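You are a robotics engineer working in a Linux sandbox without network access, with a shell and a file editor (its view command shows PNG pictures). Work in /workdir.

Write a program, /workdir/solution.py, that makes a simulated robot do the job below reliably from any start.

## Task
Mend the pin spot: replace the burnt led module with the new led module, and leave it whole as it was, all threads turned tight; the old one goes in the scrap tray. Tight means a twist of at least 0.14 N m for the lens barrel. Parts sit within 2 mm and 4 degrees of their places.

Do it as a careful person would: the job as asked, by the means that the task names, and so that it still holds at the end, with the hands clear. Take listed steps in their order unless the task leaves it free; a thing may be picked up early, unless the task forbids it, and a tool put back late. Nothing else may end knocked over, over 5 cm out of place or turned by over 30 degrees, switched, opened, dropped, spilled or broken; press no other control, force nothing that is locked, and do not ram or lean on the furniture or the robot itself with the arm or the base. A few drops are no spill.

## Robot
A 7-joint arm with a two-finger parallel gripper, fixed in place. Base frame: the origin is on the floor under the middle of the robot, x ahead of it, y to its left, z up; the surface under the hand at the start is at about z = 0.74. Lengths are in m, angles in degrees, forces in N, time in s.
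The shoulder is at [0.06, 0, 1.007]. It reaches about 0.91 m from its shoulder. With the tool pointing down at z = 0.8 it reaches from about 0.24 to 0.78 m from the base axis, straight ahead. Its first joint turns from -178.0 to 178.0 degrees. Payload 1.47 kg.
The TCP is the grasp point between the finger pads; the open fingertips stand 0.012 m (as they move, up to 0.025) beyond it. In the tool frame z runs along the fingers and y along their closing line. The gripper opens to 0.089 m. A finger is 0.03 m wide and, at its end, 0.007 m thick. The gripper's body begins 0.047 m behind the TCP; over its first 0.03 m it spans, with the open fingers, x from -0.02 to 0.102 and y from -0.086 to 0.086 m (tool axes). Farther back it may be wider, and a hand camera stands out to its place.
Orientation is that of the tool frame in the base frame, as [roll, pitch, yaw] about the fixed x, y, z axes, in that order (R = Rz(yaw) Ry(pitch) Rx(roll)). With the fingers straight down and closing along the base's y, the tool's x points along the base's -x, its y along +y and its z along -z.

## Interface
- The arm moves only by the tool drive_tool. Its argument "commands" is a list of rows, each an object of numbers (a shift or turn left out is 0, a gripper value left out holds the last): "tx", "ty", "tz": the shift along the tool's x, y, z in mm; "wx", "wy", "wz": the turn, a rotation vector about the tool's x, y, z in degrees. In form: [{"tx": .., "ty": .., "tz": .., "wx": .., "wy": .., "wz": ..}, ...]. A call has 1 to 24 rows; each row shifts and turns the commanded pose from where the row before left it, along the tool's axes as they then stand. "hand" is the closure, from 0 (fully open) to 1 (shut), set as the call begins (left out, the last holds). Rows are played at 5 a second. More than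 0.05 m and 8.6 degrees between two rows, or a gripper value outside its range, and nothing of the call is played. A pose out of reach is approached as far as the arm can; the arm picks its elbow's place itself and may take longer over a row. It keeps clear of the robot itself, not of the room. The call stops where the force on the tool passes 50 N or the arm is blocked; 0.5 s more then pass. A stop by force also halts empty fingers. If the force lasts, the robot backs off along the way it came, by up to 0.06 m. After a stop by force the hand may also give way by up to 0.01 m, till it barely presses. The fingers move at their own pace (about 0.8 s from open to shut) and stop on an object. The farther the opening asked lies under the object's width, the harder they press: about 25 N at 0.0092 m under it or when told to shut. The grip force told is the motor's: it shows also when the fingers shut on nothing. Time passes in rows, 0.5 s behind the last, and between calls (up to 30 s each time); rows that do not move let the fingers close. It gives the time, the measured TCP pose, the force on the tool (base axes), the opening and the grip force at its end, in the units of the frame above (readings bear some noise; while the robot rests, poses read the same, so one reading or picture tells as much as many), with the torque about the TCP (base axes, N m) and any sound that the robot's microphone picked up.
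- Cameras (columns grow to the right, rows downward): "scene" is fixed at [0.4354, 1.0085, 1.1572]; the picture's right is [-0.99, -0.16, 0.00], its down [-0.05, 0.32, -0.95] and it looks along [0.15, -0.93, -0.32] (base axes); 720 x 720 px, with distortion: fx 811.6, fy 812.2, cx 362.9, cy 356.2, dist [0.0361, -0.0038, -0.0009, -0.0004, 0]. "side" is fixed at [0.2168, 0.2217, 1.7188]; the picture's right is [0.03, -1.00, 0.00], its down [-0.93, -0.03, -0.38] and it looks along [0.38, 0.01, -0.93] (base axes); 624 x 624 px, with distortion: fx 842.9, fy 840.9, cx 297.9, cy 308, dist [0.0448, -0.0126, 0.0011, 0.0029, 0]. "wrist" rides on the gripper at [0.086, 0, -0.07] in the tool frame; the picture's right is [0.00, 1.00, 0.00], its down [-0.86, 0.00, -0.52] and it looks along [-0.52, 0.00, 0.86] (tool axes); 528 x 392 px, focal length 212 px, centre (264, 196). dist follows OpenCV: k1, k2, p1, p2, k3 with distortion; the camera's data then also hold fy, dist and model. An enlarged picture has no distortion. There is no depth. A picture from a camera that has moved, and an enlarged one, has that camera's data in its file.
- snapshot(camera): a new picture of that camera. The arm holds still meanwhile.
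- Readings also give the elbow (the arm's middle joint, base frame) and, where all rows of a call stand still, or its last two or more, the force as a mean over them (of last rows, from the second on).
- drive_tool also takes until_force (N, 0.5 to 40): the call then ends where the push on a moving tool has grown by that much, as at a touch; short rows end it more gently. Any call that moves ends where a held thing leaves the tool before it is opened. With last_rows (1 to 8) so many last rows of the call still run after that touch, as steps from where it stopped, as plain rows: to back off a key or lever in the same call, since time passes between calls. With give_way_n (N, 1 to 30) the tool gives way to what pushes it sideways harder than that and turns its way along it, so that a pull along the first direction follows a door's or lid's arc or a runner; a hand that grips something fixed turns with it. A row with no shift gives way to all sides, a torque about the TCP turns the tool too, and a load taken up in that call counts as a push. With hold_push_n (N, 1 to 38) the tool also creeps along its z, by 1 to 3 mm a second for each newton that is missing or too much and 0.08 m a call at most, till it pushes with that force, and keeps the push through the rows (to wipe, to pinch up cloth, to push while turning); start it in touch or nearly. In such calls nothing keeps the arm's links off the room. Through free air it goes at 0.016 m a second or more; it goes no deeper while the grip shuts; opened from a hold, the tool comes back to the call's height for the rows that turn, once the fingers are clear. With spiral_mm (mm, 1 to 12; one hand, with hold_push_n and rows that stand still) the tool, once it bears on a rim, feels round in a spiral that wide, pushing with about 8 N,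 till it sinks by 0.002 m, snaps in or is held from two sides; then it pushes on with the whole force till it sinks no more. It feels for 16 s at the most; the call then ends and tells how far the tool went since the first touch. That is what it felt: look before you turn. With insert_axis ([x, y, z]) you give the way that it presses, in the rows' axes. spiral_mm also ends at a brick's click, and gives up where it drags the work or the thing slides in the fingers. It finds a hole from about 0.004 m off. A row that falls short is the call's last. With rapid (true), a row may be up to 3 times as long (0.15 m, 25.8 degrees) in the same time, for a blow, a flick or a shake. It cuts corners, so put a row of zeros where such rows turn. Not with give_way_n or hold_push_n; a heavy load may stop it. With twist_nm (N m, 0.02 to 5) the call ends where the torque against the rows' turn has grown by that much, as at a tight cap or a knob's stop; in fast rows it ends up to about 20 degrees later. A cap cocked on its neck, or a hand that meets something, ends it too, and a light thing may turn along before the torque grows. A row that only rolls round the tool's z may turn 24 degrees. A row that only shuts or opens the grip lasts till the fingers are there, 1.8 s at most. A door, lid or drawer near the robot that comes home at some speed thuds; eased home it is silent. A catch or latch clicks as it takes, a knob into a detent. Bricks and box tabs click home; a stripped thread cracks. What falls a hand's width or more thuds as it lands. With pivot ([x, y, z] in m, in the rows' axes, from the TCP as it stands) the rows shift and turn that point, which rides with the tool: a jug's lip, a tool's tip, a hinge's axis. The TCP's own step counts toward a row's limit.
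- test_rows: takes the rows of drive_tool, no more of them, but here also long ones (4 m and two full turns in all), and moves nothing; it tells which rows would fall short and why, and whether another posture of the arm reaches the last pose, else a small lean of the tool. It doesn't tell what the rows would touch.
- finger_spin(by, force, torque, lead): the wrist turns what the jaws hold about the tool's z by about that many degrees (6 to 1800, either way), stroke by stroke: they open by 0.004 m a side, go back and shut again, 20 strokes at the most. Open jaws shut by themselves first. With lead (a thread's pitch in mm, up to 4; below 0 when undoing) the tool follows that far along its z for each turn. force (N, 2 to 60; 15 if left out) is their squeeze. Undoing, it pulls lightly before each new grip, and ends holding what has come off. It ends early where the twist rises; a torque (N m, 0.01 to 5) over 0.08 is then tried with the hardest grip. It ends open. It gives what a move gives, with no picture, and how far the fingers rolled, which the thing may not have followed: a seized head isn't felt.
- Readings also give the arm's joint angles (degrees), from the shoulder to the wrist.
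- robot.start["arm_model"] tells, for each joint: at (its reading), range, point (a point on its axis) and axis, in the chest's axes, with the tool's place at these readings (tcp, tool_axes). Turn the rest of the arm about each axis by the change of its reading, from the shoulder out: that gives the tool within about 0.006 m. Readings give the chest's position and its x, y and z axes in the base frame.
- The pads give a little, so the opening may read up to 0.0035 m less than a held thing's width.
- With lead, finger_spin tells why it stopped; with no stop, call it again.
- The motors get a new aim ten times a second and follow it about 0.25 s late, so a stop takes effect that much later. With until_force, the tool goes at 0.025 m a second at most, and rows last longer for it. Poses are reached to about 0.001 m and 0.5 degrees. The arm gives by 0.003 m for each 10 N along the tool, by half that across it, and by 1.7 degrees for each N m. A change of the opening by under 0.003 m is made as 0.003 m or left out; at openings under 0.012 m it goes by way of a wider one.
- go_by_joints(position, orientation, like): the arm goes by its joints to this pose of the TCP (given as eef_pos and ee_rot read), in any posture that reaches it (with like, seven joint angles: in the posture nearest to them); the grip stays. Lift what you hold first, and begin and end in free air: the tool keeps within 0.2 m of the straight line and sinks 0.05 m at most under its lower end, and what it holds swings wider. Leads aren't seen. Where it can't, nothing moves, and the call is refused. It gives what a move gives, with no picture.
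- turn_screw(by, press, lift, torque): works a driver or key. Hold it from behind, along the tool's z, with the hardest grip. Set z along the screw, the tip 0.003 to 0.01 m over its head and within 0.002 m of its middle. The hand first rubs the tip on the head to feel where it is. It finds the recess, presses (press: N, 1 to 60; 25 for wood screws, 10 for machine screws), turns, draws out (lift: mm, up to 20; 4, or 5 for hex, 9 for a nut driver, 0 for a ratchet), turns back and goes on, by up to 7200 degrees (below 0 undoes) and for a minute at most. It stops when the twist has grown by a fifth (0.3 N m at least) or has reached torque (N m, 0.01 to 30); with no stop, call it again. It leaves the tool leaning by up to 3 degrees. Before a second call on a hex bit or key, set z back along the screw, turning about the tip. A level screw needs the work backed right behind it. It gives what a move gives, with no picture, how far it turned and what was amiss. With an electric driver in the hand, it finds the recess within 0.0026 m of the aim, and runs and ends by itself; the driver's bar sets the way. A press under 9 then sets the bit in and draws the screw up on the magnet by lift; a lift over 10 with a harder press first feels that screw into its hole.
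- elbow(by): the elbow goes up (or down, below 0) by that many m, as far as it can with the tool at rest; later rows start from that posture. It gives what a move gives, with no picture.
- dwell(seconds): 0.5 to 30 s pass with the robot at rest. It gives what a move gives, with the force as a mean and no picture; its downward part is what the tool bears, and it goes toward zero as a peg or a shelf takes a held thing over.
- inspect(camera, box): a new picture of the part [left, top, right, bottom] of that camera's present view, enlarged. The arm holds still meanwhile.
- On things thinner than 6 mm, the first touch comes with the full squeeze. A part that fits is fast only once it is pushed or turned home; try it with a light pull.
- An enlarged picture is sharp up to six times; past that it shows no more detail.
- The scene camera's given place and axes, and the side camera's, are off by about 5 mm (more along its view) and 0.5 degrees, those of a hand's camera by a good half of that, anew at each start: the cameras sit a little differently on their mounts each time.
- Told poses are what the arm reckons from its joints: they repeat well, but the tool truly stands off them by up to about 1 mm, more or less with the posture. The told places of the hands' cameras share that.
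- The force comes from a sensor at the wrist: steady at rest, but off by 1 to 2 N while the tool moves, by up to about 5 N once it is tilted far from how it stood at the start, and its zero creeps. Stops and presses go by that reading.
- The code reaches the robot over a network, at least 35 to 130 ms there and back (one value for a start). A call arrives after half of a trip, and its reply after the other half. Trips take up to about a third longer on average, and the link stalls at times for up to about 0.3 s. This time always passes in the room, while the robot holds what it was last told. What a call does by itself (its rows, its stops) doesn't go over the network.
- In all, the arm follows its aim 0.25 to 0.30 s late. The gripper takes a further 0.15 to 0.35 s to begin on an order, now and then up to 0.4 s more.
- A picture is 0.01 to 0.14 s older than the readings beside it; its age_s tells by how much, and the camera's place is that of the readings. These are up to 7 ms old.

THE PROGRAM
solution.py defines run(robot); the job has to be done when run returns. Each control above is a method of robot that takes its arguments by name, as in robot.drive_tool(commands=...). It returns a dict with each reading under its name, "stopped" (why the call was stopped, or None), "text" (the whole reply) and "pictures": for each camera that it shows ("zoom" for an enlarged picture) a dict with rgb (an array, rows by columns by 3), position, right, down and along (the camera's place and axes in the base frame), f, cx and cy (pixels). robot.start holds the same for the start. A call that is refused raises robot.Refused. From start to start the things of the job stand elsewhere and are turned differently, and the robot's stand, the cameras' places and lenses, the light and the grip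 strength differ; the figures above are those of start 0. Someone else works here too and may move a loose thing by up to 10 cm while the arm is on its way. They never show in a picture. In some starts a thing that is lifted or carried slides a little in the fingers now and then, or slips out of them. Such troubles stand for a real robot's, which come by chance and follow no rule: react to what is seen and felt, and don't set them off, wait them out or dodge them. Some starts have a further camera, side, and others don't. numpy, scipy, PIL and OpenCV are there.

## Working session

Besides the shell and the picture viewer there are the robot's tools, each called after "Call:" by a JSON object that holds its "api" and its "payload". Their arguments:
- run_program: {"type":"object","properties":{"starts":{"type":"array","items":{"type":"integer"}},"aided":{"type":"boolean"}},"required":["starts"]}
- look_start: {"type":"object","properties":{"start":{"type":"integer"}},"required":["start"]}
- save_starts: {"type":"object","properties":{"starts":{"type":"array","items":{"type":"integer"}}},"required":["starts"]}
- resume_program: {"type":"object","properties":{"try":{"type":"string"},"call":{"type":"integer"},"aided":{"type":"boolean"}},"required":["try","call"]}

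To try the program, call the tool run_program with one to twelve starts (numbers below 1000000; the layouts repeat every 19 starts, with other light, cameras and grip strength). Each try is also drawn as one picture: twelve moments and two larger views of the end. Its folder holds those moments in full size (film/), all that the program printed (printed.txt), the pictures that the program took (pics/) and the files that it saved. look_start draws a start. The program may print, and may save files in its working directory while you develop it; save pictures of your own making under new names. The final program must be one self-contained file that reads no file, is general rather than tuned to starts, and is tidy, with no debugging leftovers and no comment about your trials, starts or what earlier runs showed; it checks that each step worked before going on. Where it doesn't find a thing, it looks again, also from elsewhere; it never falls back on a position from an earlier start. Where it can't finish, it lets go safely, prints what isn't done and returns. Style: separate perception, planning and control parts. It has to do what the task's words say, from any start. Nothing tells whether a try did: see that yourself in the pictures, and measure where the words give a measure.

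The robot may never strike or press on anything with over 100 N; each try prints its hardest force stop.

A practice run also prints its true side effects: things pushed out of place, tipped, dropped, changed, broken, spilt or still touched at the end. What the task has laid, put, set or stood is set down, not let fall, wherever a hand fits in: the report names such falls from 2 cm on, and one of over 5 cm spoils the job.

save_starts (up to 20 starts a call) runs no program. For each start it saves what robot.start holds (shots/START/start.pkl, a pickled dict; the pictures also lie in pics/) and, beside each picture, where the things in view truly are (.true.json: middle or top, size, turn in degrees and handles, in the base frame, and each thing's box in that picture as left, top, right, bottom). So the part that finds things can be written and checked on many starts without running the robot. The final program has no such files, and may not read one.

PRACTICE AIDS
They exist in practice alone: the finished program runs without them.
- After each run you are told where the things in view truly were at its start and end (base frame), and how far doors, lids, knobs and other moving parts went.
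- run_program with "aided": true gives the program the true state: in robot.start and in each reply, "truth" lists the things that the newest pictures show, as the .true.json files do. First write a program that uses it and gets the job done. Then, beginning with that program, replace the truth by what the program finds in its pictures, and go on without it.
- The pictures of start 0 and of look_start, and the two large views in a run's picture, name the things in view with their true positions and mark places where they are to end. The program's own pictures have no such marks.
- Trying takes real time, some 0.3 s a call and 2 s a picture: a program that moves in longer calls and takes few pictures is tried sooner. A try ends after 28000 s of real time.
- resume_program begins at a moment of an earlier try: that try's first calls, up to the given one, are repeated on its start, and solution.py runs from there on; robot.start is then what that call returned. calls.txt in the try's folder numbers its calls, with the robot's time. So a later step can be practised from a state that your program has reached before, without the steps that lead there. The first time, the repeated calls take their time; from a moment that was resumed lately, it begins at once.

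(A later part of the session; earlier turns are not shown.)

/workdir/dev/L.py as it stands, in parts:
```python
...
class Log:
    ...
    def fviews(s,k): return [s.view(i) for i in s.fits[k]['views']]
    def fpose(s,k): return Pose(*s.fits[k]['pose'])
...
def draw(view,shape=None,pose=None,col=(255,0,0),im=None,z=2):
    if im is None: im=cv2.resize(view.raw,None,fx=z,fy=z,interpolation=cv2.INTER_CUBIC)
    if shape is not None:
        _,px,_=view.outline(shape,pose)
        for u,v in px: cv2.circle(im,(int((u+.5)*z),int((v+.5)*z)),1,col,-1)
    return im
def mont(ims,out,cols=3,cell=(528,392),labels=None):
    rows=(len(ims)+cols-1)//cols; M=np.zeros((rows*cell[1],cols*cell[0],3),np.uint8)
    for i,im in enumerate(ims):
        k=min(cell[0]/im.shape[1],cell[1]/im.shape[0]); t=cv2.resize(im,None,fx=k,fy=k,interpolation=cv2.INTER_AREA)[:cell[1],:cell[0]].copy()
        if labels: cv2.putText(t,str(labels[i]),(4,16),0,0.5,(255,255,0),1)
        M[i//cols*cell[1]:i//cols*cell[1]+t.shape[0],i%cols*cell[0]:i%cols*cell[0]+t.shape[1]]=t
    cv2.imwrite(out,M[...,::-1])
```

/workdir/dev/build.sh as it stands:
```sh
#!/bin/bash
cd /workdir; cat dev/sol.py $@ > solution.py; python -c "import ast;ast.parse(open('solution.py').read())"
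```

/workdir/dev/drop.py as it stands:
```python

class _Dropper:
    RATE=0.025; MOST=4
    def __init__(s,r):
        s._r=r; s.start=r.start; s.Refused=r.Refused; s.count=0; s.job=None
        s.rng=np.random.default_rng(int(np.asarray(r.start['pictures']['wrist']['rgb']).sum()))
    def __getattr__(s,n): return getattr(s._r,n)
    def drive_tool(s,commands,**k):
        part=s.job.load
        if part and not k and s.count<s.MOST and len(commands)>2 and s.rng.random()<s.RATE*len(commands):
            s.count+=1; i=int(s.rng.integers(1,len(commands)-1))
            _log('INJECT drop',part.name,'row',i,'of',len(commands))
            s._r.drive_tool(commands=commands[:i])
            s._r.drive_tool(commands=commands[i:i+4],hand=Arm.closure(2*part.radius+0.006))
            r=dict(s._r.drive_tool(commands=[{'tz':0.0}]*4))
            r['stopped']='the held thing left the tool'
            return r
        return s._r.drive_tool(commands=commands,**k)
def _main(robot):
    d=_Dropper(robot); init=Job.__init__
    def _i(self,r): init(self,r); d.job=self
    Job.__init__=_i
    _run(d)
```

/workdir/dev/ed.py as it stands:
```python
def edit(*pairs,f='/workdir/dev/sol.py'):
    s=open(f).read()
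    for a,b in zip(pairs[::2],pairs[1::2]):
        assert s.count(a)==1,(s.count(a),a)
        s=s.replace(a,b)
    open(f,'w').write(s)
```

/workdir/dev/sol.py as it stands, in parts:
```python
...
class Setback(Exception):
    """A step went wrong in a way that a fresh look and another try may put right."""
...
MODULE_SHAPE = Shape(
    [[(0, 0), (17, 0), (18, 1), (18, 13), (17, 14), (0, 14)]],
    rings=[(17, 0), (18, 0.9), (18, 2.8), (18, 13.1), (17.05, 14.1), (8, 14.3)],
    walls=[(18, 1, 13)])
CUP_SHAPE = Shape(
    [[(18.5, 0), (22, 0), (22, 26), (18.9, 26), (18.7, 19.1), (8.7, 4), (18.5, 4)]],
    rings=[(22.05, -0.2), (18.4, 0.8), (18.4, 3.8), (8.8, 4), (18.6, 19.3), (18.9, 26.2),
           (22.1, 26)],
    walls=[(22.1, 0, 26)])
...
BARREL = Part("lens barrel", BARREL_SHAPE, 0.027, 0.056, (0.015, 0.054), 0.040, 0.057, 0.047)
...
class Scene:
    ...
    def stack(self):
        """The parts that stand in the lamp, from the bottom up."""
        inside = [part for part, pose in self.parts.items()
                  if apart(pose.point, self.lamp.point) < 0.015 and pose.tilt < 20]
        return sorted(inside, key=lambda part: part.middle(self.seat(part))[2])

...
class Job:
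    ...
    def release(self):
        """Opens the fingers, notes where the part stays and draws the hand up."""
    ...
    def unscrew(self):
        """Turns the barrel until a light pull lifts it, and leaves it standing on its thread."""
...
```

View /workdir/runs/034_start58/film.png

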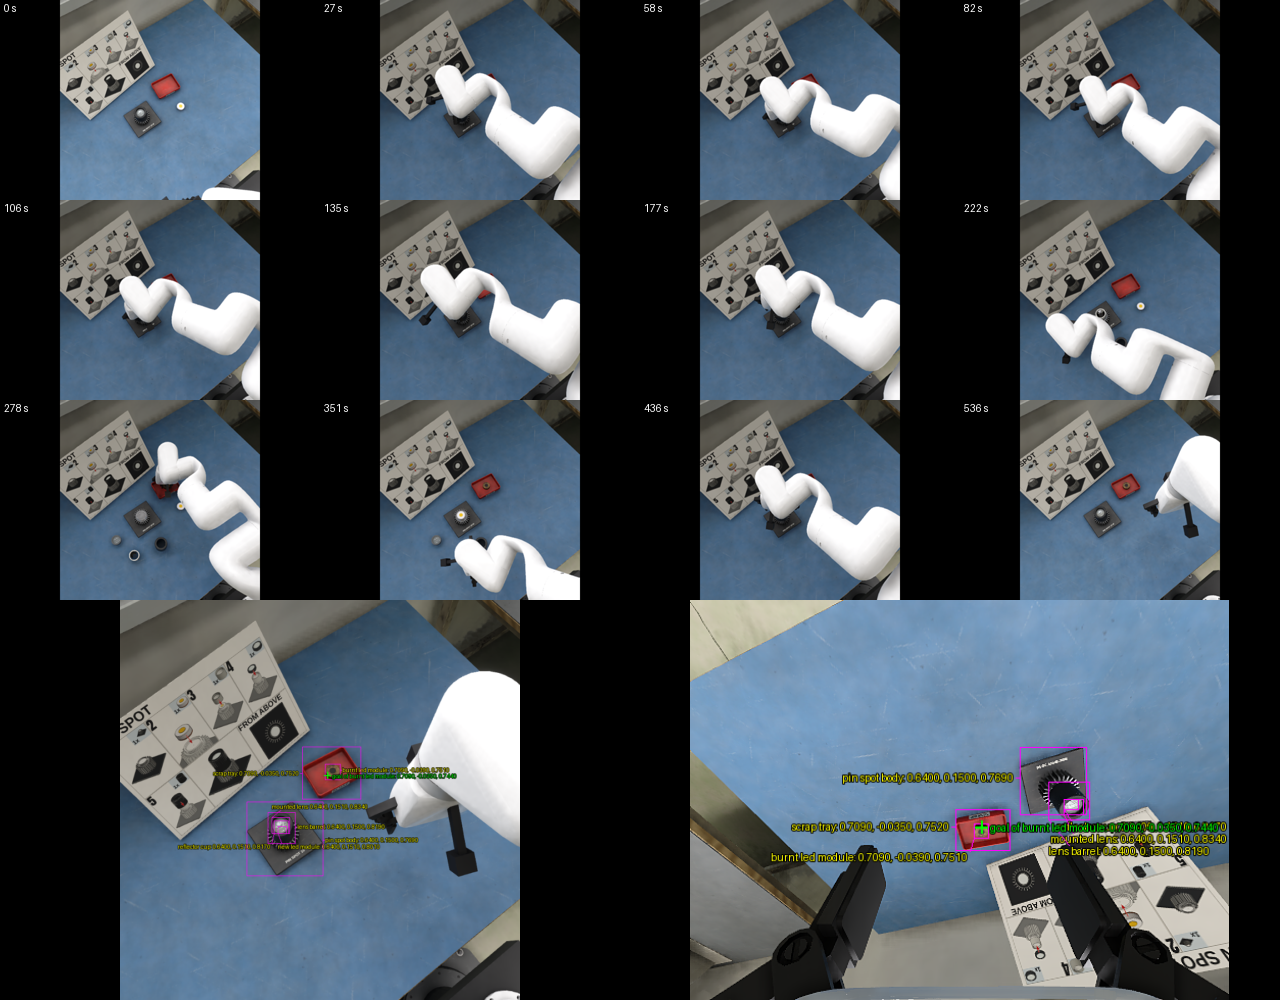

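```bash
cd /workdir; sed -n 55,74p runs/034_start58/trace.txt | sed 's/ J \[.*//' | cut -c1-230; echo ...; sed -n 108,135p runs/034_start58/trace.txt | sed 's/ J \[.*//' | cut -c1-230; grep -n 'out of reach' runs/034_start58/trace.txt | cut -c1-330; cat runs/034_start58/printed.txt
```

```text
44 turn_barrel<unscrew<take_apart 1 {'hand': 0.62} 89.5 [0.6401, 0.1505, 0.8351] [-179.9, 0.0, 54.4] F [0.4, -1.0, -0.2] Tz -0.01 w 0.0538 28.1  
45 turn_barrel<unscrew<take_apart 6  91.3 [0.6395, 0.1503, 0.8358] [-179.9, 0.1, 174.5] F [-1.8, -2.1, 1.0] Tz -0.03 w 0.0538 27.9  
46 turn_back<unscrew<take_apart 11 {'hand': 0.26} 94.5 [0.64, 0.15, 0.8354] [-179.8, -0.2, 54.4] F [0.5, -0.2, 0.3] Tz 0.0 w 0.0656 0.0  
47 turn_barrel<unscrew<take_apart 1 {'hand': 0.62} 95.8 [0.6403, 0.1503, 0.836] [-179.9, 0.0, 54.4] F [0.8, -0.2, 0.4] Tz 0.01 w 0.0531 28.3  
48 turn_barrel<unscrew<take_apart 6  97.7 [0.6396, 0.1504, 0.8365] [-179.9, 0.1, 174.4] F [-1.8, -2.0, 0.9] Tz -0.02 w 0.0531 27.9  
      TRUE lens barrel [0.64, 0.15, 0.824] foot 0.796 yaw 153.0 tilt 0
49 unscrew<take_apart 3  98.9 [0.6396, 0.1504, 0.8365] [-179.9, 0.1, 174.5] F [-0.9, -2.5, -3.7] Tz 0.03 w 0.0531 27.9  
50 unscrew<take_apart 1  99.7 [0.6396, 0.1504, 0.8365] [-179.9, 0.1, 174.5] F [-2.5, -2.9, 0.0] Tz 0.03 w 0.0531 27.7  
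51 turn_back<unscrew<take_apart 11 {'hand': 0.26} 103.3 [0.6396, 0.1504, 0.8365] [-179.8, 0.2, 54.1] F [0.0, 0.0, 0.3] Tz 0.0 w 0.0656 0.0  
52 turn_barrel<unscrew<take_apart 1 {'hand': 0.62} 104.7 [0.6405, 0.1511, 0.8364] [-179.9, 0.0, 54.3] F [0.3, -0.1, 0.4] Tz -0.02 w 0.0531 27.7  
53 turn_barrel<unscrew<take_apart 6  106.5 [0.6396, 0.1506, 0.8371] [-179.8, 0.0, 174.5] F [-2.4, -1.0, 0.9] Tz -0.01 w 0.0531 28.0  
      TRUE lens barrel [0.64, 0.15, 0.825] foot 0.797 yaw -87.0 tilt 0
54 unscrew<take_apart 3  107.6 [0.6404, 0.1506, 0.8396] [-179.9, 0.1, 174.3] F [0.3, -0.1, -1.0] Tz 0.0 w 0.0531 27.7  
      TRUE lens barrel [0.641, 0.151, 0.827] foot 0.799 yaw -87.0 tilt 0
55 unscrew<take_apart 1  108.4 [0.6402, 0.1509, 0.8374] [-179.9, 0.1, 174.3] F [-0.5, -0.4, 1.1] Tz 0.01 w 0.0531 27.4  
      TRUE lens barrel [0.641, 0.151, 0.825] foot 0.797 yaw -86.0 tilt 1
56 leave_barrel<unscrew<take_apart 1 {'hand': 0.24} 109.6 [0.6401, 0.1508, 0.8364] [-179.9, 0.1, 174.3] F [0.5, -0.3, 0.2] Tz 0.0 w 0.0675 0.0  
      TRUE lens barrel [0.64, 0.151, 0.825] foot 0.797 yaw -85.0 tilt 0
57 leave_barrel<unscrew<take_apart 4  111.0 [0.6406, 0.151, 0.8872] [-179.9, 0.1, 174.3] F [0.2, 0.0, -0.3] Tz 0.0 w 0.0675 0.0  
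58 follow_route<travel<survey 11 {'hand': 0.0} 113.8 [0.4495, -0.0004, 1.1104] [179.8, 0.1, 160.0] F [0.1, -0.1, 0.1] Tz 0.0 w 0.0883 0.0  
...
90 follow_route<travel<survey 10 {'hand': 0.0} 170.9 [0.4493, -0.0006, 1.1098] [179.8, 0.2, 159.9] F [0.6, 0.0, 0.1] Tz 0.01 w 0.089 0.1  
92 follow_route<travel<survey 10 {'hand': 0.0} 173.6 [0.57, 0.2397, 1.0892] [-179.9, -0.1, 175.2] F [0.6, -0.1, 0.1] Tz 0.01 w 0.089 0.1  
   MAP 3 lamp [0.6401 0.1505 0.7399] tray [ 0.71   -0.04    0.7399] parts ['burnt', 'reflector', 'mounted', 'new', 'lens'] strays [[], [[0.74, -0.45], [1.02, 0.47], [0.35, -0.56], [1.03, 0.59], [1.07, 0.55]]]
94 follow_route<travel<look_at 11 {'hand': 0.0} 177.5 [0.64, 0.1494, 0.8982] [-179.8, -0.3, 134.5] F [0.1, -0.3, 0.0] Tz 0.0 w 0.089 0.0  
   FIT 9 check<locate<take_apart BARREL_SHAPE q 0.80 [0.6401 0.1504 0.7971] tilt 0.2 off [0.1 0.1 0.7] rel [  0.2   1.1 101.1]
96 follow_route<travel<pick 9 {'hand': 0.21} 180.3 [0.6399, 0.1503, 0.8778] [-179.7, -0.3, 94.4] F [0.4, -0.4, 0.1] Tz 0.01 w 0.0701 0.3  
97 pick<take_apart 9 {'until_force': 5} 182.7 [0.64, 0.1503, 0.8376] [-179.8, -0.3, 94.5] F [0.4, -0.2, 0.0] Tz 0.01 w 0.0701 0.0  
98 pick<take_apart 1 {'hand': 0.62} 183.9 [0.64, 0.1504, 0.8379] [179.9, 0.0, 94.5] F [0.7, -0.2, 0.6] Tz 0.0 w 0.0541 27.5  
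99 pick<take_apart 4 {'until_force': 6} 185.3 [0.64, 0.1493, 0.8491] [179.8, 0.0, 94.5] F [0.3, -0.1, -0.8] Tz 0.0 w 0.0541 27.7  
      TRUE lens barrel [0.64, 0.149, 0.836] foot 0.808 yaw -86.0 tilt 0
100 follow_route<travel<approach 13  188.5 [0.4981, 0.0963, 0.7951] [-180.0, 0.2, 99.1] F [0.4, -0.1, -0.4] Tz 0.01 w 0.0541 27.8  
      TRUE lens barrel [0.498, 0.096, 0.782] foot 0.754 yaw -81.0 tilt 0
102 follow_route<travel<set_down 4  190.0 [0.49, 0.1505, 0.7908] [-180.0, 0.2, 99.1] F [0.6, -0.4, -0.6] Tz 0.0 w 0.0541 28.5  
      TRUE lens barrel [0.49, 0.15, 0.778] foot 0.75 yaw -81.0 tilt 0
   FIT 10 look_at_load<set_down<park BARREL_SHAPE q 0.78 [0.4902 0.1499 0.7496] tilt 0.1 off [ 0.2 -0.5 -0.3] rel [-0.5  0.1 41.2]
104 follow_route<travel<set_down 3  191.5 [0.4891, 0.1504, 0.7897] [-180.0, 0.2, 99.0] F [0.6, 0.1, -0.5] Tz 0.0 w 0.0541 27.6  
      TRUE lens barrel [0.489, 0.15, 0.776] foot 0.749 yaw -81.0 tilt 0
105 set_down<park<take_apart 9 {'until_force': 3} 193.4 [0.4895, 0.1505, 0.781] [-180.0, 0.2, 99.0] F [0.8, -0.6, 0.1] Tz 0.0 w 0.0541 27.7 stopped in row 7: the force on the tool changed by as much as was aske 
      TRUE lens barrel [0.49, 0.15, 0.768] foot 0.74 yaw -81.0 tilt 0
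106 release<set_down<park 1 {'hand': 0.27} 194.6 [0.4896, 0.1505, 0.781] [-180.0, 0.2, 99.0] F [0.7, -0.5, 0.3] Tz 0.01 w 0.0653 0.0  
107 release<set_down<park 4  195.9 [0.4904, 0.1503, 0.8252] [-180.0, 0.2, 99.0] F [0.3, -0.4, 0.3] Tz 0.0 w 0.0653 0.0  
108 follow_route<travel<look_at 12 {'hand': 0.0} 199.0 [0.4902, 0.1499, 0.8412] [179.9, 0.0, 139.3] F [0.6, -0.2, 0.5] Tz 0.0 w 0.089 0.0  
   FIT 11 check<locate<take_apart BARREL_SHAPE q 0.86 [0.4899 0.1505 0.7397] tilt 0.3 off [ 0.2  0.6 -0.1] rel [  0.6   0.1 101.5]
110 follow_route<travel<survey 13 {'hand': 0.0} 202.4 [0.4512, 0.0004, 1.1104] [-179.9, 0.1, 160.2] F [0.4, 0.1, -0.1] Tz 0.0 w 0.089 0.1  
112 follow_route<travel<survey 10 {'hand': 0.0} 205.3 [0.5698, 0.2415, 1.0895] [-179.9, 0.2, 175.5] F [0.3, -0.5, 0.4] Tz 0.01 w 0.089 0.2  
   MAP 4 lamp [0.6401 0.1505 0.7399] tray [ 0.71   -0.035   0.7399] parts ['burnt', 'reflector', 'mounted', 'new', 'lens'] strays [[], [[0.74, -0.45], [1.08, 0.72], [1.02, 0.47], [1.03, 0.59], [1.08, 0.55]]]
114 follow_route<travel<look_at 11 {'hand': 0.0} 209.2 [0.6395, 0.1503, 0.8884] [-179.8, -0.1, 134.6] F [0.3, -0.4, 0.2] Tz 0.0 w 0.089 0.1  
   FIT 12 check<locate<take_apart LENS_SHAPE q 0.90 [0.6402 0.1501 0.823 ] tilt 0.2 off [ 0.1 -0.4 -0.9] rel [-0.7  0.6 65.4]
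239:203 travel<look_at<examine 0 {'by': 0.2} 331.7 [0.5195, 0.2708, 0.8603] [-179.9, 0.0, 60.6] F [0.0, 0.1, -0.4] Tz 0.01 w 0.0883 0.1  ['out of reach, approached as far as the arm can: row 1'] J [48.9, 20.1, -20.1, 110.7, 8.9, 50.7, -36.3]
Trying again: the part slipped out of the fingers.
Trying again: the lens barrel is stuck.
The pin spot is mended and the burnt led module is in the scrap tray.
```

```bash
cd /workdir/dev; python - <<'E'
from ed import edit
edit(
"""            self.release()
            raise Setback(f"the {part.name} is stuck")
""","""            self.release()
            if part is BARREL and part in self.scene.stack():   # its thread may have caught
                self.unscrew()
            raise Setback(f"the {part.name} did not lift")
""")
E
cd ..; dev/build.sh dev/wrap.py dev/drop.py
```

```text
(no output)
```

Call:
{"api": "run_program", "payload": {"starts": [63,64,65,66,67,68,69,70,71,72,73,74], "aided": true}}

```text
start 63: the program ran to its end; ended at 526 s after 304 calls; force stops 0; side effects: none; picture: runs/035_start63/film.png
truly, at the start (base frame, m): new led module middle [0.533, 0.09, 0.747], turned -78.0 degrees; reflector cup middle [0.64, 0.25, 0.817], turned -90.0 degrees; mounted lens middle [0.64, 0.25, 0.834], turned -90.0 degrees; lens barrel middle [0.64, 0.25, 0.819], turned -90.0 degrees; burnt led module middle [0.64, 0.25, 0.801], turned -90.0 degrees; scrap top [0.632, -0.018, 0.744], turned -92.0 degrees; scrap tray middle [0.632, -0.018, 0.752], turned -92.0 degrees
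truly, at the end (base frame, m): new led module middle [0.64, 0.251, 0.801], turned -76.0 degrees; reflector cup middle [0.64, 0.251, 0.817], turned -139.0 degrees; mounted lens middle [0.64, 0.251, 0.834], turned -90.0 degrees; lens barrel middle [0.64, 0.25, 0.819], turned -90.0 degrees; burnt led module middle [0.629, -0.019, 0.751], turned -70.0 degrees; scrap top [0.632, -0.018, 0.744], turned -92.0 degrees; scrap tray middle [0.632, -0.018, 0.752], turned -92.0 degrees
Trying again: the part slipped out of the fingers.
Trying again: the part slipped out of the fingers.
The pin spot is mended and the burnt led module is in the scrap tray.

start 64: the program ran to its end; ended at 563 s after 335 calls; force stops 0; side effects: none; picture: runs/035_start64/film.png
truly, at the start (base frame, m): new led module middle [0.603, 0.174, 0.747], turned 126.0 degrees; reflector cup middle [0.59, 0.3, 0.817], turned -90.0 degrees; mounted lens middle [0.59, 0.3, 0.834], turned -90.0 degrees; lens barrel middle [0.59, 0.3, 0.819], turned -90.0 degrees; burnt led module middle [0.59, 0.3, 0.801], turned -90.0 degrees; scrap top [0.496, 0.003, 0.744], turned -178.0 degrees; scrap tray middle [0.496, 0.003, 0.752], turned -178.0 degrees; pin spot body middle [0.59, 0.3, 0.769], turned -90.0 degrees
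truly, at the end (base frame, m): new led module middle [0.59, 0.301, 0.801], turned 128.0 degrees; reflector cup middle [0.59, 0.301, 0.817], turned -86.0 degrees; mounted lens middle [0.59, 0.3, 0.834], turned 38.0 degrees; lens barrel middle [0.59, 0.3, 0.819], turned 37.0 degrees; burnt led module middle [0.494, 0.001, 0.751], turned -110.0 degrees; scrap top [0.496, 0.003, 0.744], turned -178.0 degrees; scrap tray middle [0.496, 0.003, 0.752], turned -178.0 degrees
Trying again: the part slipped out of the fingers.
Trying again: the part slipped out of the fingers.
Trying again: the part slipped out of the fingers.
The pin spot is mended and the burnt led module is in the scrap tray.

start 65: the program ran to its end; ended at 623 s after 349 calls; force stops 0; side effects: none; picture: runs/035_start65/film.png
truly, at the start (base frame, m): new led module middle [0.511, 0.068, 0.747], turned -105.0 degrees; reflector cup middle [0.59, 0.2, 0.817], turned -90.0 degrees; mounted lens middle [0.59, 0.2, 0.834], turned -90.0 degrees; lens barrel middle [0.59, 0.2, 0.819], turned -90.0 degrees; burnt led module middle [0.59, 0.2, 0.801], turned -90.0 degrees; scrap top [0.647, -0.039, 0.744], turned 71.0 degrees; scrap tray middle [0.647, -0.039, 0.752], turned 71.0 degrees
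truly, at the end (base frame, m): new led module middle [0.59, 0.201, 0.801], turned -112.0 degrees; reflector cup middle [0.59, 0.201, 0.817], turned -64.0 degrees; mounted lens middle [0.591, 0.201, 0.834], turned -109.0 degrees; lens barrel middle [0.59, 0.2, 0.819], turned -86.0 degrees; burnt led module middle [0.659, -0.047, 0.751], turned -77.0 degrees; scrap top [0.647, -0.039, 0.744], turned 71.0 degrees; scrap tray middle [0.647, -0.039, 0.752], turned 71.0 degrees; pin spot body middle [0.59, 0.2, 0.769], turned -90.0 degrees
Trying again: the part slipped out of the fingers.
Trying again: the part slipped out of the fingers.
Trying again: the part slipped out of the fingers.
Trying again: the part slipped out of the fingers.
The pin spot is mended and the burnt led module is in the scrap tray.

start 66: the program ran to its end; ended at 768 s after 432 calls; force stops 0; side effects: none; picture: runs/035_start66/film.png
truly, at the start (base frame, m): new led module middle [0.434, 0.062, 0.747], turned -34.0 degrees; reflector cup middle [0.59, 0.25, 0.817], turned -90.0 degrees; mounted lens middle [0.59, 0.25, 0.834], turned -90.0 degrees; lens barrel middle [0.59, 0.25, 0.819], turned -90.0 degrees; burnt led module middle [0.59, 0.25, 0.801], turned -90.0 degrees; scrap top [0.612, -0.014, 0.744], turned -102.0 degrees; pin spot body middle [0.59, 0.25, 0.769], turned -90.0 degrees; scrap tray middle [0.612, -0.014, 0.752], turned -102.0 degrees
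truly, at the end (base frame, m): new led module middle [0.59, 0.251, 0.801], turned -37.0 degrees; reflector cup middle [0.59, 0.251, 0.817], turned 138.0 degrees; mounted lens middle [0.59, 0.251, 0.834], turned -90.0 degrees; lens barrel middle [0.59, 0.25, 0.819], turned -89.0 degrees; burnt led module middle [0.637, 0.015, 0.751], turned 56.0 degrees; scrap top [0.612, -0.014, 0.744], turned -102.0 degrees; scrap tray middle [0.612, -0.014, 0.752], turned -102.0 degrees
Trying again: the part slipped out of the fingers.
Trying again: the part slipped out of the fingers.
Trying again: the part slipped out of the fingers.
Trying again: the reflector cup had to be drawn clear first.
Trying again: the part slipped out of the fingers.
The pin spot is mended and the burnt led module is in the scrap tray.

start 67: the program ran to its end; ended at 855 s after 472 calls; force stops 0; side effects: none; picture: runs/035_start67/film.png
truly, at the start (base frame, m): new led module middle [0.444, -0.008, 0.747], turned -1.0 degrees; reflector cup middle [0.59, 0.15, 0.817], turned -90.0 degrees; mounted lens middle [0.59, 0.15, 0.834], turned -90.0 degrees; lens barrel middle [0.59, 0.15, 0.819], turned -90.0 degrees; burnt led module middle [0.59, 0.15, 0.801], turned -90.0 degrees; scrap top [0.579, -0.035, 0.744], turned -18.0 degrees; pin spot body middle [0.59, 0.15, 0.769], turned -90.0 degrees
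truly, at the end (base frame, m): new led module middle [0.59, 0.151, 0.801], turned -13.0 degrees; reflector cup middle [0.59, 0.151, 0.817], turned -55.0 degrees; mounted lens middle [0.59, 0.15, 0.834], turned -54.0 degrees; lens barrel middle [0.59, 0.151, 0.819], turned 85.0 degrees; burnt led module middle [0.581, -0.04, 0.751], turned -98.0 degrees; scrap top [0.579, -0.035, 0.744], turned -18.0 degrees; scrap tray middle [0.579, -0.035, 0.752], turned -18.0 degrees; pin spot body middle [0.59, 0.151, 0.769], turned -90.0 degrees
Trying again: the part slipped out of the fingers.
Trying again: the part slipped out of the fingers.
Trying again: the part slipped out of the fingers.
The pin spot is mended and the burnt led module is in the scrap tray.

start 68: the program ran to its end; ended at 797 s after 426 calls; force stops 0; side effects: none; picture: runs/035_start68/film.png
truly, at the start (base frame, m): new led module middle [0.636, 0.046, 0.747], turned -162.0 degrees; reflector cup middle [0.59, 0.2, 0.817], turned -90.0 degrees; mounted lens middle [0.59, 0.2, 0.834], turned -90.0 degrees; lens barrel middle [0.59, 0.2, 0.819], turned -90.0 degrees; burnt led module middle [0.59, 0.2, 0.801], turned -90.0 degrees; scrap top [0.61, -0.09, 0.744], turned -102.0 degrees
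truly, at the end (base frame, m): new led module middle [0.59, 0.2, 0.801], turned -166.0 degrees; reflector cup middle [0.589, 0.2, 0.817], turned -108.0 degrees; mounted lens middle [0.589, 0.2, 0.834], turned -83.0 degrees; lens barrel middle [0.59, 0.2, 0.819], turned -83.0 degrees; burnt led module middle [0.608, -0.099, 0.751], turned -78.0 degrees; scrap top [0.61, -0.09, 0.744], turned -102.0 degrees; scrap tray middle [0.61, -0.09, 0.752], turned -102.0 degrees; pin spot body middle [0.59, 0.2, 0.769], turned -90.0 degrees
Trying again: the part slipped out of the fingers.
Trying again: the part slipped out of the fingers.
Trying again: the part slipped out of the fingers.
Trying again: the part slipped out of the fingers.
Trying again: the part slipped out of the fingers.
The pin spot is mended and the burnt led module is in the scrap tray.

start 69: the program ran to its end; ended at 464 s after 283 calls; force stops 0; side effects: none; picture: runs/035_start69/film.png
truly, at the start (base frame, m): new led module middle [0.75, -0.061, 0.747], turned 1.0 degrees; reflector cup middle [0.69, 0.1, 0.817], turned -90.0 degrees; mounted lens middle [0.69, 0.1, 0.834], turned -90.0 degrees; lens barrel middle [0.69, 0.1, 0.819], turned -90.0 degrees; burnt led module middle [0.69, 0.1, 0.801], turned -90.0 degrees; scrap top [0.605, -0.036, 0.744], turned -8.0 degrees
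truly, at the end (base frame, m): new led module middle [0.69, 0.1, 0.801], turned 5.0 degrees; reflector cup middle [0.69, 0.1, 0.817], turned -90.0 degrees; mounted lens middle [0.69, 0.1, 0.834], turned -79.0 degrees; lens barrel middle [0.69, 0.1, 0.819], turned -77.0 degrees; burnt led module middle [0.605, -0.038, 0.751], turned -124.0 degrees; scrap top [0.605, -0.036, 0.744], turned -8.0 degrees; scrap tray middle [0.605, -0.036, 0.752], turned -8.0 degrees; pin spot body middle [0.69, 0.1, 0.769], turned -90.0 degrees
Trying again: the part slipped out of the fingers.
The pin spot is mended and the burnt led module is in the scrap tray.

start 70: the program ran to its end; ended at 579 s after 336 calls; force stops 0; side effects: none; picture: runs/035_start70/film.png
truly, at the start (base frame, m): new led module middle [0.704, -0.023, 0.747], turned -83.0 degrees; reflector cup middle [0.64, 0.1, 0.817], turned -90.0 degrees; mounted lens middle [0.64, 0.1, 0.834], turned -90.0 degrees; lens barrel middle [0.64, 0.1, 0.819], turned -90.0 degrees; burnt led module middle [0.64, 0.1, 0.801], turned -90.0 degrees; scrap top [0.542, -0.097, 0.744], turned 90.0 degrees
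truly, at the end (base frame, m): new led module middle [0.64, 0.1, 0.801], turned -81.0 degrees; reflector cup middle [0.64, 0.1, 0.817], turned -84.0 degrees; mounted lens middle [0.64, 0.1, 0.834], turned -77.0 degrees; lens barrel middle [0.64, 0.1, 0.819], turned -73.0 degrees; burnt led module middle [0.54, -0.099, 0.751], turned -71.0 degrees; scrap top [0.542, -0.097, 0.744], turned 90.0 degrees; scrap tray middle [0.542, -0.097, 0.752], turned 90.0 degrees; pin spot body middle [0.64, 0.1, 0.769], turned -90.0 degrees
Trying again: the part slipped out of the fingers.
Trying again: the part slipped out of the fingers.
The pin spot is mended and the burnt led module is in the scrap tray.

start 71: the program ran to its end; ended at 692 s after 335 calls; force stops 0; side effects: none; picture: runs/035_start71/film.png
truly, at the start (base frame, m): new led module middle [0.443, -0.032, 0.747], turned 29.0 degrees; reflector cup middle [0.59, 0.1, 0.817], turned -90.0 degrees; mounted lens middle [0.59, 0.1, 0.834], turned -90.0 degrees; lens barrel middle [0.59, 0.1, 0.819], turned -90.0 degrees; burnt led module middle [0.59, 0.1, 0.801], turned -90.0 degrees; scrap top [0.616, -0.062, 0.744], turned 156.0 degrees; pin spot body middle [0.59, 0.1, 0.769], turned -90.0 degrees
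truly, at the end (base frame, m): new led module middle [0.443, -0.032, 0.747], turned 29.0 degrees; reflector cup middle [0.505, 0.24, 0.753], turned -96.0 degrees; mounted lens middle [0.604, 0.246, 0.75], turned -83.0 degrees; lens barrel middle [0.445, 0.105, 0.768], turned 37.0 degrees; burnt led module middle [0.686, -0.031, 0.758], turned 131.0 degrees; scrap top [0.616, -0.063, 0.744], turned 156.0 degrees; pin spot body middle [0.59, 0.1, 0.769], turned -90.0 degrees; scrap tray middle [0.616, -0.063, 0.752], turned 156.0 degrees
Trying again: the part slipped out of the fingers.
Trying again: the part slipped out of the fingers.
Trying again: the part slipped out of the fingers.
Stopped: the burnt led module is nowhere to be seen. Not done: put the burnt led module in the scrap tray; fit the new led module, the cup, the lens and the barrel; screw the lens barrel tight; see that the burnt led module is still in the tray.

start 72: the program ran to its end; ended at 755 s after 433 calls; force stops 0; side effects: none; picture: runs/035_start72/film.png
truly, at the start (base frame, m): new led module middle [0.433, -0.003, 0.747], turned -19.0 degrees; reflector cup middle [0.59, 0.15, 0.817], turned -90.0 degrees; mounted lens middle [0.59, 0.15, 0.834], turned -90.0 degrees; lens barrel middle [0.59, 0.15, 0.819], turned -90.0 degrees; burnt led module middle [0.59, 0.15, 0.801], turned -90.0 degrees; scrap top [0.612, -0.109, 0.744], turned -117.0 degrees; pin spot body middle [0.59, 0.15, 0.769], turned -90.0 degrees; pin spot leaflet middle [0.838, 0.226, 0.873], turned -107.0 degrees
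truly, at the end (base frame, m): new led module middle [0.59, 0.151, 0.801], turned -18.0 degrees; reflector cup middle [0.591, 0.151, 0.817], turned -90.0 degrees; mounted lens middle [0.591, 0.151, 0.834], turned -117.0 degrees; lens barrel middle [0.59, 0.15, 0.819], turned -80.0 degrees; burnt led module middle [0.609, -0.114, 0.751], turned -87.0 degrees; scrap top [0.612, -0.109, 0.744], turned -117.0 degrees; pin spot body middle [0.59, 0.15, 0.769], turned -90.0 degrees; scrap tray middle [0.612, -0.109, 0.752], turned -117.0 degrees
Trying again: the part slipped out of the fingers.
Trying again: the part slipped out of the fingers.
Trying again: the part slipped out of the fingers.
Trying again: the part slipped out of the fingers.
The pin spot is mended and the burnt led module is in the scrap tray.

start 73: the program ran to its end; ended at 886 s after 425 calls; force stops 0; side effects: none; picture: runs/035_start73/film.png
truly, at the start (base frame, m): new led module middle [0.669, 0.111, 0.747], turned -100.0 degrees; reflector cup middle [0.59, 0.25, 0.817], turned -90.0 degrees; mounted lens middle [0.59, 0.25, 0.834], turned -90.0 degrees; lens barrel middle [0.59, 0.25, 0.819], turned -90.0 degrees; burnt led module middle [0.59, 0.25, 0.801], turned -90.0 degrees; scrap top [0.528, 0.117, 0.744], turned 1.0 degrees; scrap tray middle [0.528, 0.117, 0.752], turned 1.0 degrees; pin spot body middle [0.59, 0.25, 0.769], turned -90.0 degrees
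truly, at the end (base frame, m): new led module middle [0.669, 0.111, 0.747], turned -100.0 degrees; reflector cup middle [0.434, 0.179, 0.762], turned 178.0 degrees; mounted lens middle [0.506, -0.061, 0.75], turned -179.0 degrees; lens barrel middle [0.446, 0.222, 0.768], turned -96.0 degrees; burnt led module middle [0.59, 0.25, 0.801], turned -90.0 degrees; scrap top [0.528, 0.117, 0.744], turned 1.0 degrees; scrap tray middle [0.528, 0.117, 0.752], turned 1.0 degrees
Trying again: the part slipped out of the fingers.
Trying again: the mounted lens had to be drawn clear first.
Trying again: the part slipped out of the fingers.
Stopped: the reflector cup is nowhere to be seen. Not done: take the pin spot apart; put the burnt led module in the scrap tray; fit the new led module, the cup, the lens and the barrel; screw the lens barrel tight; see that the burnt led module is still in the tray.

start 74: the program ran to its end; ended at 638 s after 389 calls; force stops 0; side effects: none; picture: runs/035_start74/film.png
truly, at the start (base frame, m): new led module middle [0.534, 0.147, 0.747], turned 143.0 degrees; reflector cup middle [0.64, 0.25, 0.817], turned -90.0 degrees; mounted lens middle [0.64, 0.25, 0.834], turned -90.0 degrees; lens barrel middle [0.64, 0.25, 0.819], turned -90.0 degrees; burnt led module middle [0.64, 0.25, 0.801], turned -90.0 degrees; scrap top [0.659, 0.056, 0.744], turned 153.0 degrees; pin spot body middle [0.64, 0.25, 0.769], turned -90.0 degrees
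truly, at the end (base frame, m): new led module middle [0.64, 0.251, 0.801], turned -81.0 degrees; reflector cup middle [0.64, 0.251, 0.817], turned -33.0 degrees; mounted lens middle [0.64, 0.251, 0.834], turned -90.0 degrees; lens barrel middle [0.64, 0.25, 0.819], turned -91.0 degrees; burnt led module middle [0.66, 0.056, 0.751], turned -138.0 degrees; scrap top [0.659, 0.056, 0.744], turned 153.0 degrees; scrap tray middle [0.659, 0.056, 0.752], turned 153.0 degrees
Trying again: the part slipped out of the fingers.
Trying again: the part slipped out of the fingers.
Trying again: the part slipped out of the fingers.
The pin spot is mended and the burnt led module is in the scrap tray.
```

```bash
cd /workdir; for s in 71 73; do echo == $s; n=$(grep -n INJECT runs/035_start$s/trace.txt | tail -1 | cut -d: -f1); tail -n +$n runs/035_start$s/trace.txt | grep -E 'INJECT|TRUE|FIT|MAP|PRINT' | cut -c1-210 | head -32; done; cat dev/L.py | head -40
```

```text
== 71
INJECT drop burnt led module row 2 of 11
      TRUE burnt led module [0.592, 0.072, 0.822] foot 0.814 yaw -96.0 tilt 1
      TRUE burnt led module [0.67, -0.022, 0.759] foot 0.733 yaw 123.0 tilt 69
      TRUE scrap tray [0.616, -0.063, 0.752] foot 0.74 yaw 156.0 tilt 0
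      TRUE burnt led module [0.686, -0.031, 0.758] foot 0.734 yaw 131.0 tilt 90
PRINT Trying again: the part slipped out of the fingers.
   MAP 7 lamp [0.5901 0.1004 0.74  ] tray [ 0.615 -0.065  0.74 ] parts ['new', 'lens', 'mounted', 'reflector'] strays [[[0.73, -0.6]], [[0.72, -0.45], [0.9, 0.44], [0.16, -0.32], [0.97, -0.59], [0.69, -0.03]]]
   FIT 17 examine<search<locate MODULE_SHAPE q 0.48 [0.5877 0.1018 0.8052] tilt 173.3 off [-2.4  1.4 11.2] rel [ -1.1  -2.8 109.9]
   FIT 18 examine<search<locate MODULE_SHAPE q 0.37 [ 0.634  -0.0284  0.7493] tilt 109.7 off [ 34.8 -18.5   9.3] rel [ 20.8  33.2 110.2]
   FIT 19 examine<search<locate MODULE_SHAPE q 0.46 [ 0.5896 -0.1067  0.7482] tilt 109.0 off [ -2.6 -51.9   8.2] rel [-23.5  46.3 111.2]
   FIT 20 examine<search<locate MODULE_SHAPE q 0.37 [ 0.6027 -0.0122  0.7555] tilt 110.2 off [-17.4 -60.6  15.5] rel [-49.2  39.5 104.2]
   FIT 21 examine<search<locate MODULE_SHAPE q 0.36 [0.5927 0.0495 0.744 ] tilt 72.7 off [32.6  1.1  4. ] rel [ 26.7  18.3 115.4]
   FIT 22 examine<search<locate MODULE_SHAPE q 0.47 [ 0.6282 -0.1248  0.751 ] tilt 116.1 off [ -9.6 -49.6  11. ] rel [-27.9  42.4 108.2]
   FIT 23 examine<search<locate MODULE_SHAPE q 0.62 [ 0.6814 -0.0353  0.7575] tilt 90.5 off [-8.4 -4.6 17.5] rel [  5.5  -6.8 102.8]
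   FIT 24 examine<search<locate MODULE_SHAPE q 0.29 [0.7237 0.1173 0.7512] tilt 121.3 off [73.6 16.9 11.2] rel [ 59.6  44.8 110.9]
   FIT 25 examine<search<locate MODULE_SHAPE q 0.27 [0.5272 0.0991 0.7522] tilt 108.9 off [-2.9 -1.3 12.2] rel [ -2.8  -0.6 106.9]
   FIT 26 examine<search<locate MODULE_SHAPE q 0.30 [0.636  0.1662 0.7439] tilt 86.9 off [15.9 13.9  3.9] rel [ 21.1   1.  115.3]
   FIT 27 examine<search<locate MODULE_SHAPE q 0.33 [0.6191 0.1658 0.7325] tilt 86.8 off [59.  13.4 -7.5] rel [ 49.7  33.9 127.1]
   MAP 8 lamp [0.5901 0.1004 0.74  ] tray [ 0.62  -0.065  0.74 ] parts ['new', 'lens', 'mounted', 'reflector'] strays [[[0.69, 0.79], [0.32, -0.6], [0.85, -0.6]], [[0.95, -0.6], [0.7, -0.04], [0.22, 0.8], [0.16
   FIT 28 examine<search<locate MODULE_SHAPE q 0.28 [ 0.3177 -0.602   0.7562] tilt 104.3 off [-2.7 -6.3 16.2] rel [  1.4   5.7 103.8]
   FIT 29 examine<search<locate MODULE_SHAPE q 0.50 [0.5869 0.101  0.805 ] tilt 171.8 off [-3.2  0.7 11. ] rel [ -2.   -2.5 108.4]
   FIT 30 examine<search<locate MODULE_SHAPE q 0.37 [ 0.6376 -0.0318  0.7441] tilt 109.3 off [ 38.4 -21.9   4.1] rel [ 23.8  38.1 116.4]
   FIT 31 examine<search<locate MODULE_SHAPE q 0.42 [ 0.5952 -0.0977  0.7377] tilt 71.9 off [ -1.9 -42.8  -2.3] rel [-19.4  37.6 122.8]
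   FIT 32 examine<search<locate MODULE_SHAPE q 0.37 [ 0.6106 -0.0093  0.7386] tilt 68.5 off [ -9.5 -57.7  -1.4] rel [-40.7  40.8 122.5]
   FIT 33 examine<search<locate MODULE_SHAPE q 0.33 [0.5929 0.0503 0.746 ] tilt 72.8 off [32.8  1.9  6. ] rel [ 27.8  17.2 114.9]
   FIT 34 examine<search<locate MODULE_SHAPE q 0.47 [ 0.6324 -0.1193  0.7611] tilt 114.6 off [-10.4 -44.1  21.1] rel [-26.7  36.2  99.6]
   FIT 35 examine<search<locate MODULE_SHAPE q 0.70 [ 0.736  -0.0047  0.7223] tilt 116.1 off [ 38.2  33.2 -17.7] rel [-21.3  46.1 139.2]
   FIT 36 examine<search<locate MODULE_SHAPE q 0.24 [0.6145 0.1203 0.7748] tilt 130.9 off [-35.6  19.9  34.8] rel [ -7.5 -39.4  86.2]
   FIT 37 examine<search<locate MODULE_SHAPE q 0.26 [0.5569 0.1074 0.7739] tilt 121.3 off [26.8  7.  33.9] rel [24.6 14.2 86.2]
   FIT 38 examine<search<locate MODULE_SHAPE q 0.29 [0.633  0.166  0.7487] tilt 85.4 off [12.9 13.7  8.7] rel [ 19.3   0.3 111.3]
   FIT 39 examine<search<locate MODULE_SHAPE q 0.42 [0.6469 0.1634 0.6867] tilt 86.9 off [ 86.8  11.1 -53.3] rel [ 68.1  55.  174.1]
   FIT 40 examine<search<locate MODULE_SHAPE q 0.30 [0.1529 0.4938 0.7634] tilt 84.4 off [-11.1 -18.6  23.4] rel [-14.2 -17.1  97.5]
== 73
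INJECT drop mounted lens row 1 of 4
      TRUE mounted lens [0.554, -0.069, 0.768] foot 0.758 yaw 4.0 tilt 180
      TRUE mounted lens [0.531, -0.054, 0.75] foot 0.74 yaw 21.0 tilt 180
PRINT Trying again: the part slipped out of the fingers.
   MAP 6 lamp [0.5899 0.2499 0.7398] tray [0.53   0.115  0.7398] parts ['burnt', 'reflector', 'new', 'lens'] strays [[[0.53, -0.06], [0.43, 0.18]], [[0.69, -0.41], [0.94, 0.46], [0.16, -0.32], [0.26, -0.46], [0
   FIT 22 examine<search<locate LENS_SHAPE q 0.92 [ 0.5308 -0.0541  0.7598] tilt 179.4 off [-2.2  4.3 20. ] rel [  0.4  -4.5 100.6]
      TRUE mounted lens [0.532, -0.054, 0.762] foot 0.752 yaw 21.0 tilt 180
      TRUE mounted lens [0.6, -0.067, 0.902] foot 0.892 yaw 3.0 tilt 180
      TRUE mounted lens [0.577, -0.064, 0.9] foot 0.873 yaw 14.0 tilt 118
      TRUE mounted lens [0.518, -0.06, 0.772] foot 0.746 yaw 102.0 tilt 90
   FIT 23 look_at_load<set_down<park LENS_SHAPE q 0.86 [ 0.5271 -0.0582  0.7717] tilt 90.0 off [-1.5 -0.5 -0.1] rel [-1.   0.1 15.7]
      TRUE mounted lens [0.52, -0.059, 0.769] foot 0.743 yaw 103.0 tilt 90
      TRUE mounted lens [0.52, -0.06, 0.762] foot 0.736 yaw 103.0 tilt 90
   FIT 24 examine<search<locate LENS_SHAPE q 0.87 [ 0.5294 -0.0579  0.7613] tilt 89.6 off [10.   2.  21.6] rel [10.   2.1 98.2]
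      TRUE mounted lens [0.52, -0.061, 0.762] foot 0.736 yaw 103.0 tilt 90
      TRUE mounted lens [0.52, -0.061, 0.773] foot 0.747 yaw 103.0 tilt 90
      TRUE mounted lens [0.605, -0.08, 0.909] foot 0.883 yaw 101.0 tilt 86
      TRUE mounted lens [0.584, -0.077, 0.898] foot 0.878 yaw 159.0 tilt 24
      TRUE mounted lens [0.5, -0.063, 0.76] foot 0.748 yaw -179.0 tilt 4
   FIT 25 look_at_load<set_down<park LENS_SHAPE q 0.86 [ 0.4986 -0.0635  0.7492] tilt 4.0 off [-6.7 -2.6 -0.2] rel [ 3.5  0.1 32. ]
      TRUE mounted lens [0.505, -0.061, 0.758] foot 0.748 yaw -179.0 tilt 0
      TRUE mounted lens [0.506, -0.061, 0.75] foot 0.74 yaw -179.0 tilt 0
   FIT 26 check<locate<take_apart LENS_SHAPE q 0.94 [ 0.5059 -0.0612  0.7391] tilt 0.2 off [ 0.7 -0.1 -0.3] rel [-0.   0.7 65. ]
   MAP 7 lamp [0.5899 0.2499 0.7398] tray [0.53   0.115  0.7398] parts ['burnt', 'reflector', 'new', 'lens', 'mounted'] strays [[[0.43, 0.18]], [[0.16, -0.32], [0.68, -0.41], [0.94, 0.46], [0.25, -0.46], [0.99,
   FIT 27 check<locate<take_apart CUP_SHAPE q 0.30 [0.5831 0.2531 0.7985] tilt 1.5 off [-6.8  3.3 -5.3] rel [ 7.1 -3.4 77. ]
   FIT 28 examine<search<locate CUP_SHAPE q 0.30 [0.5902 0.2487 0.8082] tilt 42.5 off [ 0.3 -1.1  4.4] rel [ -1.1   0.8 116.5]
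   MAP 8 lamp [0.5899 0.2499 0.7398] tray [0.53   0.115  0.7398] parts ['burnt', 'new', 'lens', 'mounted'] strays [[[0.43, 0.18]], [[0.16, -0.32], [0.68, -0.41], [0.95, 0.46], [0.26, -0.46], [0.99, 0.57]]]
   FIT 29 check<search<locate CUP_SHAPE q 0.16 [0.4335 0.1712 0.7406] tilt 1.6 off [-0.6 -6.7  0.8] rel [-6.5  0.1 71.7]
   FIT 30 examine<search<locate CUP_SHAPE q 0.50 [0.4333 0.1656 0.7621] tilt 90.4 off [ -0.8 -12.4  22.3] rel [-10.1   6.5  98.8]
   FIT 31 check<search<locate CUP_SHAPE q 0.15 [0.632  0.2071 0.7353] tilt 3.7 off [12.1  9.3 -4.5] rel [-0.2 15.2 76.5]
   FIT 32 examine<search<locate CUP_SHAPE q 0.43 [0.5652 0.1622 0.7616] tilt 112.9 off [-54.7 -35.7  21.8] rel [-62.6 -18.5  98.7]
   FIT 33 check<search<locate CUP_SHAPE q 0.15 [0.6334 0.3044 0.7388] tilt 3.0 off [13.5  2.6 -1. ] rel [ 7.6 11.  72.3]
import pickle, sys, cv2, numpy as np
sys.path.insert(0,'/workdir/dev')
import sol
from sol import *
np.set_printoptions(suppress=True,precision=4,linewidth=220)
class Log:
    def __init__(s,run):
        import glob
        d=glob.glob(f'/workdir/runs/{run}*')[0]
        s.d=pickle.load(open(d+'/log.pkl','rb')); s.fits=s.d['fits']; s._v={}
    def view(s,i):
        if i not in s._v:
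            v=s.d['views'][i]; p=dict(v['pic']); p['rgb']=cv2.imdecode(p['rgb'],1)
            V=View(p,Pose(*v['tool']),Pose(*v['mount'])); V.raw=p['rgb']; V.truth=v['truth']; V.tag=v['tag']; s._v[i]=V
        return s._v[i]
    def fviews(s,k): return [s.view(i) for i in s.fits[k]['views']]
    def fpose(s,k): return Pose(*s.fits[k]['pose'])
    def guesses(s,k): return [Pose(*g) for g in s.fits[k]['guesses']]
def draw(view,shape=None,pose=None,col=(255,0,0),im=None,z=2):
    if im is None: im=cv2.resize(view.raw,None,fx=z,fy=z,interpolation=cv2.INTER_CUBIC)
    if shape is not None:
        _,px,_=view.outline(shape,pose)
        for u,v in px: cv2.circle(im,(int((u+.5)*z),int((v+.5)*z)),1,col,-1)
    return im
def mont(ims,out,cols=3,cell=(528,392),labels=None):
    rows=(len(ims)+cols-1)//cols; M=np.zeros((rows*cell[1],cols*cell[0],3),np.uint8)
    for i,im in enumerate(ims):
        k=min(cell[0]/im.shape[1],cell[1]/im.shape[0]); t=cv2.resize(im,None,fx=k,fy=k,interpolation=cv2.INTER_AREA)[:cell[1],:cell[0]].copy()
        if labels: cv2.putText(t,str(labels[i]),(4,16),0,0.5,(255,255,0),1)
        M[i//cols*cell[1]:i//cols*cell[1]+t.shape[0],i%cols*cell[0]:i%cols*cell[0]+t.shape[1]]=t
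    cv2.imwrite(out,M[...,::-1])
```

```bash
cd /workdir/dev; python - <<'E'
from L import *
ims=[];lab=[]
for run,ks,sh in (('035_start71',(23,35),MODULE_SHAPE),('035_start73',(30,),CUP_SHAPE)):
    l=Log(run)
    for k in ks:
        for v in l.fviews(k):
            ims.append(draw(v,sh,l.fpose(k))); lab.append(f'{run} {k}')
mont(ims,'/tmp/m.png',cols=2,cell=(640,470),labels=lab)
E
grep -n -B3 -A6 'INJECT' ../runs/035_start73/trace.txt | grep -E 'INJECT|TRUE' | cut -c1-120; grep -n 'TRUE reflector' ../runs/035_start73/trace.txt
```

```text
85-      TRUE reflector cup [0.542, 0.187, 0.771] foot 0.74 yaw 13.0 tilt 90
86-      TRUE mounted lens [0.538, 0.206, 0.772] foot 0.741 yaw 13.0 tilt 90
87-      TRUE lens barrel [0.461, 0.207, 0.772] foot 0.738 yaw -100.0 tilt 11
88:INJECT drop lens barrel row 1 of 4
90-      TRUE lens barrel [0.452, 0.203, 0.768] foot 0.74 yaw -101.0 tilt 0
92-      TRUE lens barrel [0.447, 0.222, 0.768] foot 0.74 yaw -96.0 tilt 0
180-      TRUE mounted lens [0.555, -0.069, 0.765] foot 0.755 yaw 4.0 tilt 180
181-      TRUE lens barrel [0.446, 0.222, 0.768] foot 0.74 yaw -96.0 tilt 0
182:INJECT drop mounted lens row 1 of 4
184-      TRUE mounted lens [0.554, -0.069, 0.768] foot 0.758 yaw 4.0 tilt 180
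186-      TRUE mounted lens [0.531, -0.054, 0.75] foot 0.74 yaw 21.0 tilt 180
3:      TRUE reflector cup [0.59, 0.25, 0.817] foot 0.804 yaw -90.0 tilt 0
85:      TRUE reflector cup [0.542, 0.187, 0.771] foot 0.74 yaw 13.0 tilt 90
154:      TRUE reflector cup [0.522, 0.182, 0.771] foot 0.748 yaw 11.0 tilt 89
157:      TRUE reflector cup [0.435, 0.179, 0.762] foot 0.731 yaw 178.0 tilt 90
161:      TRUE reflector cup [0.434, 0.179, 0.762] foot 0.731 yaw 178.0 tilt 90
```

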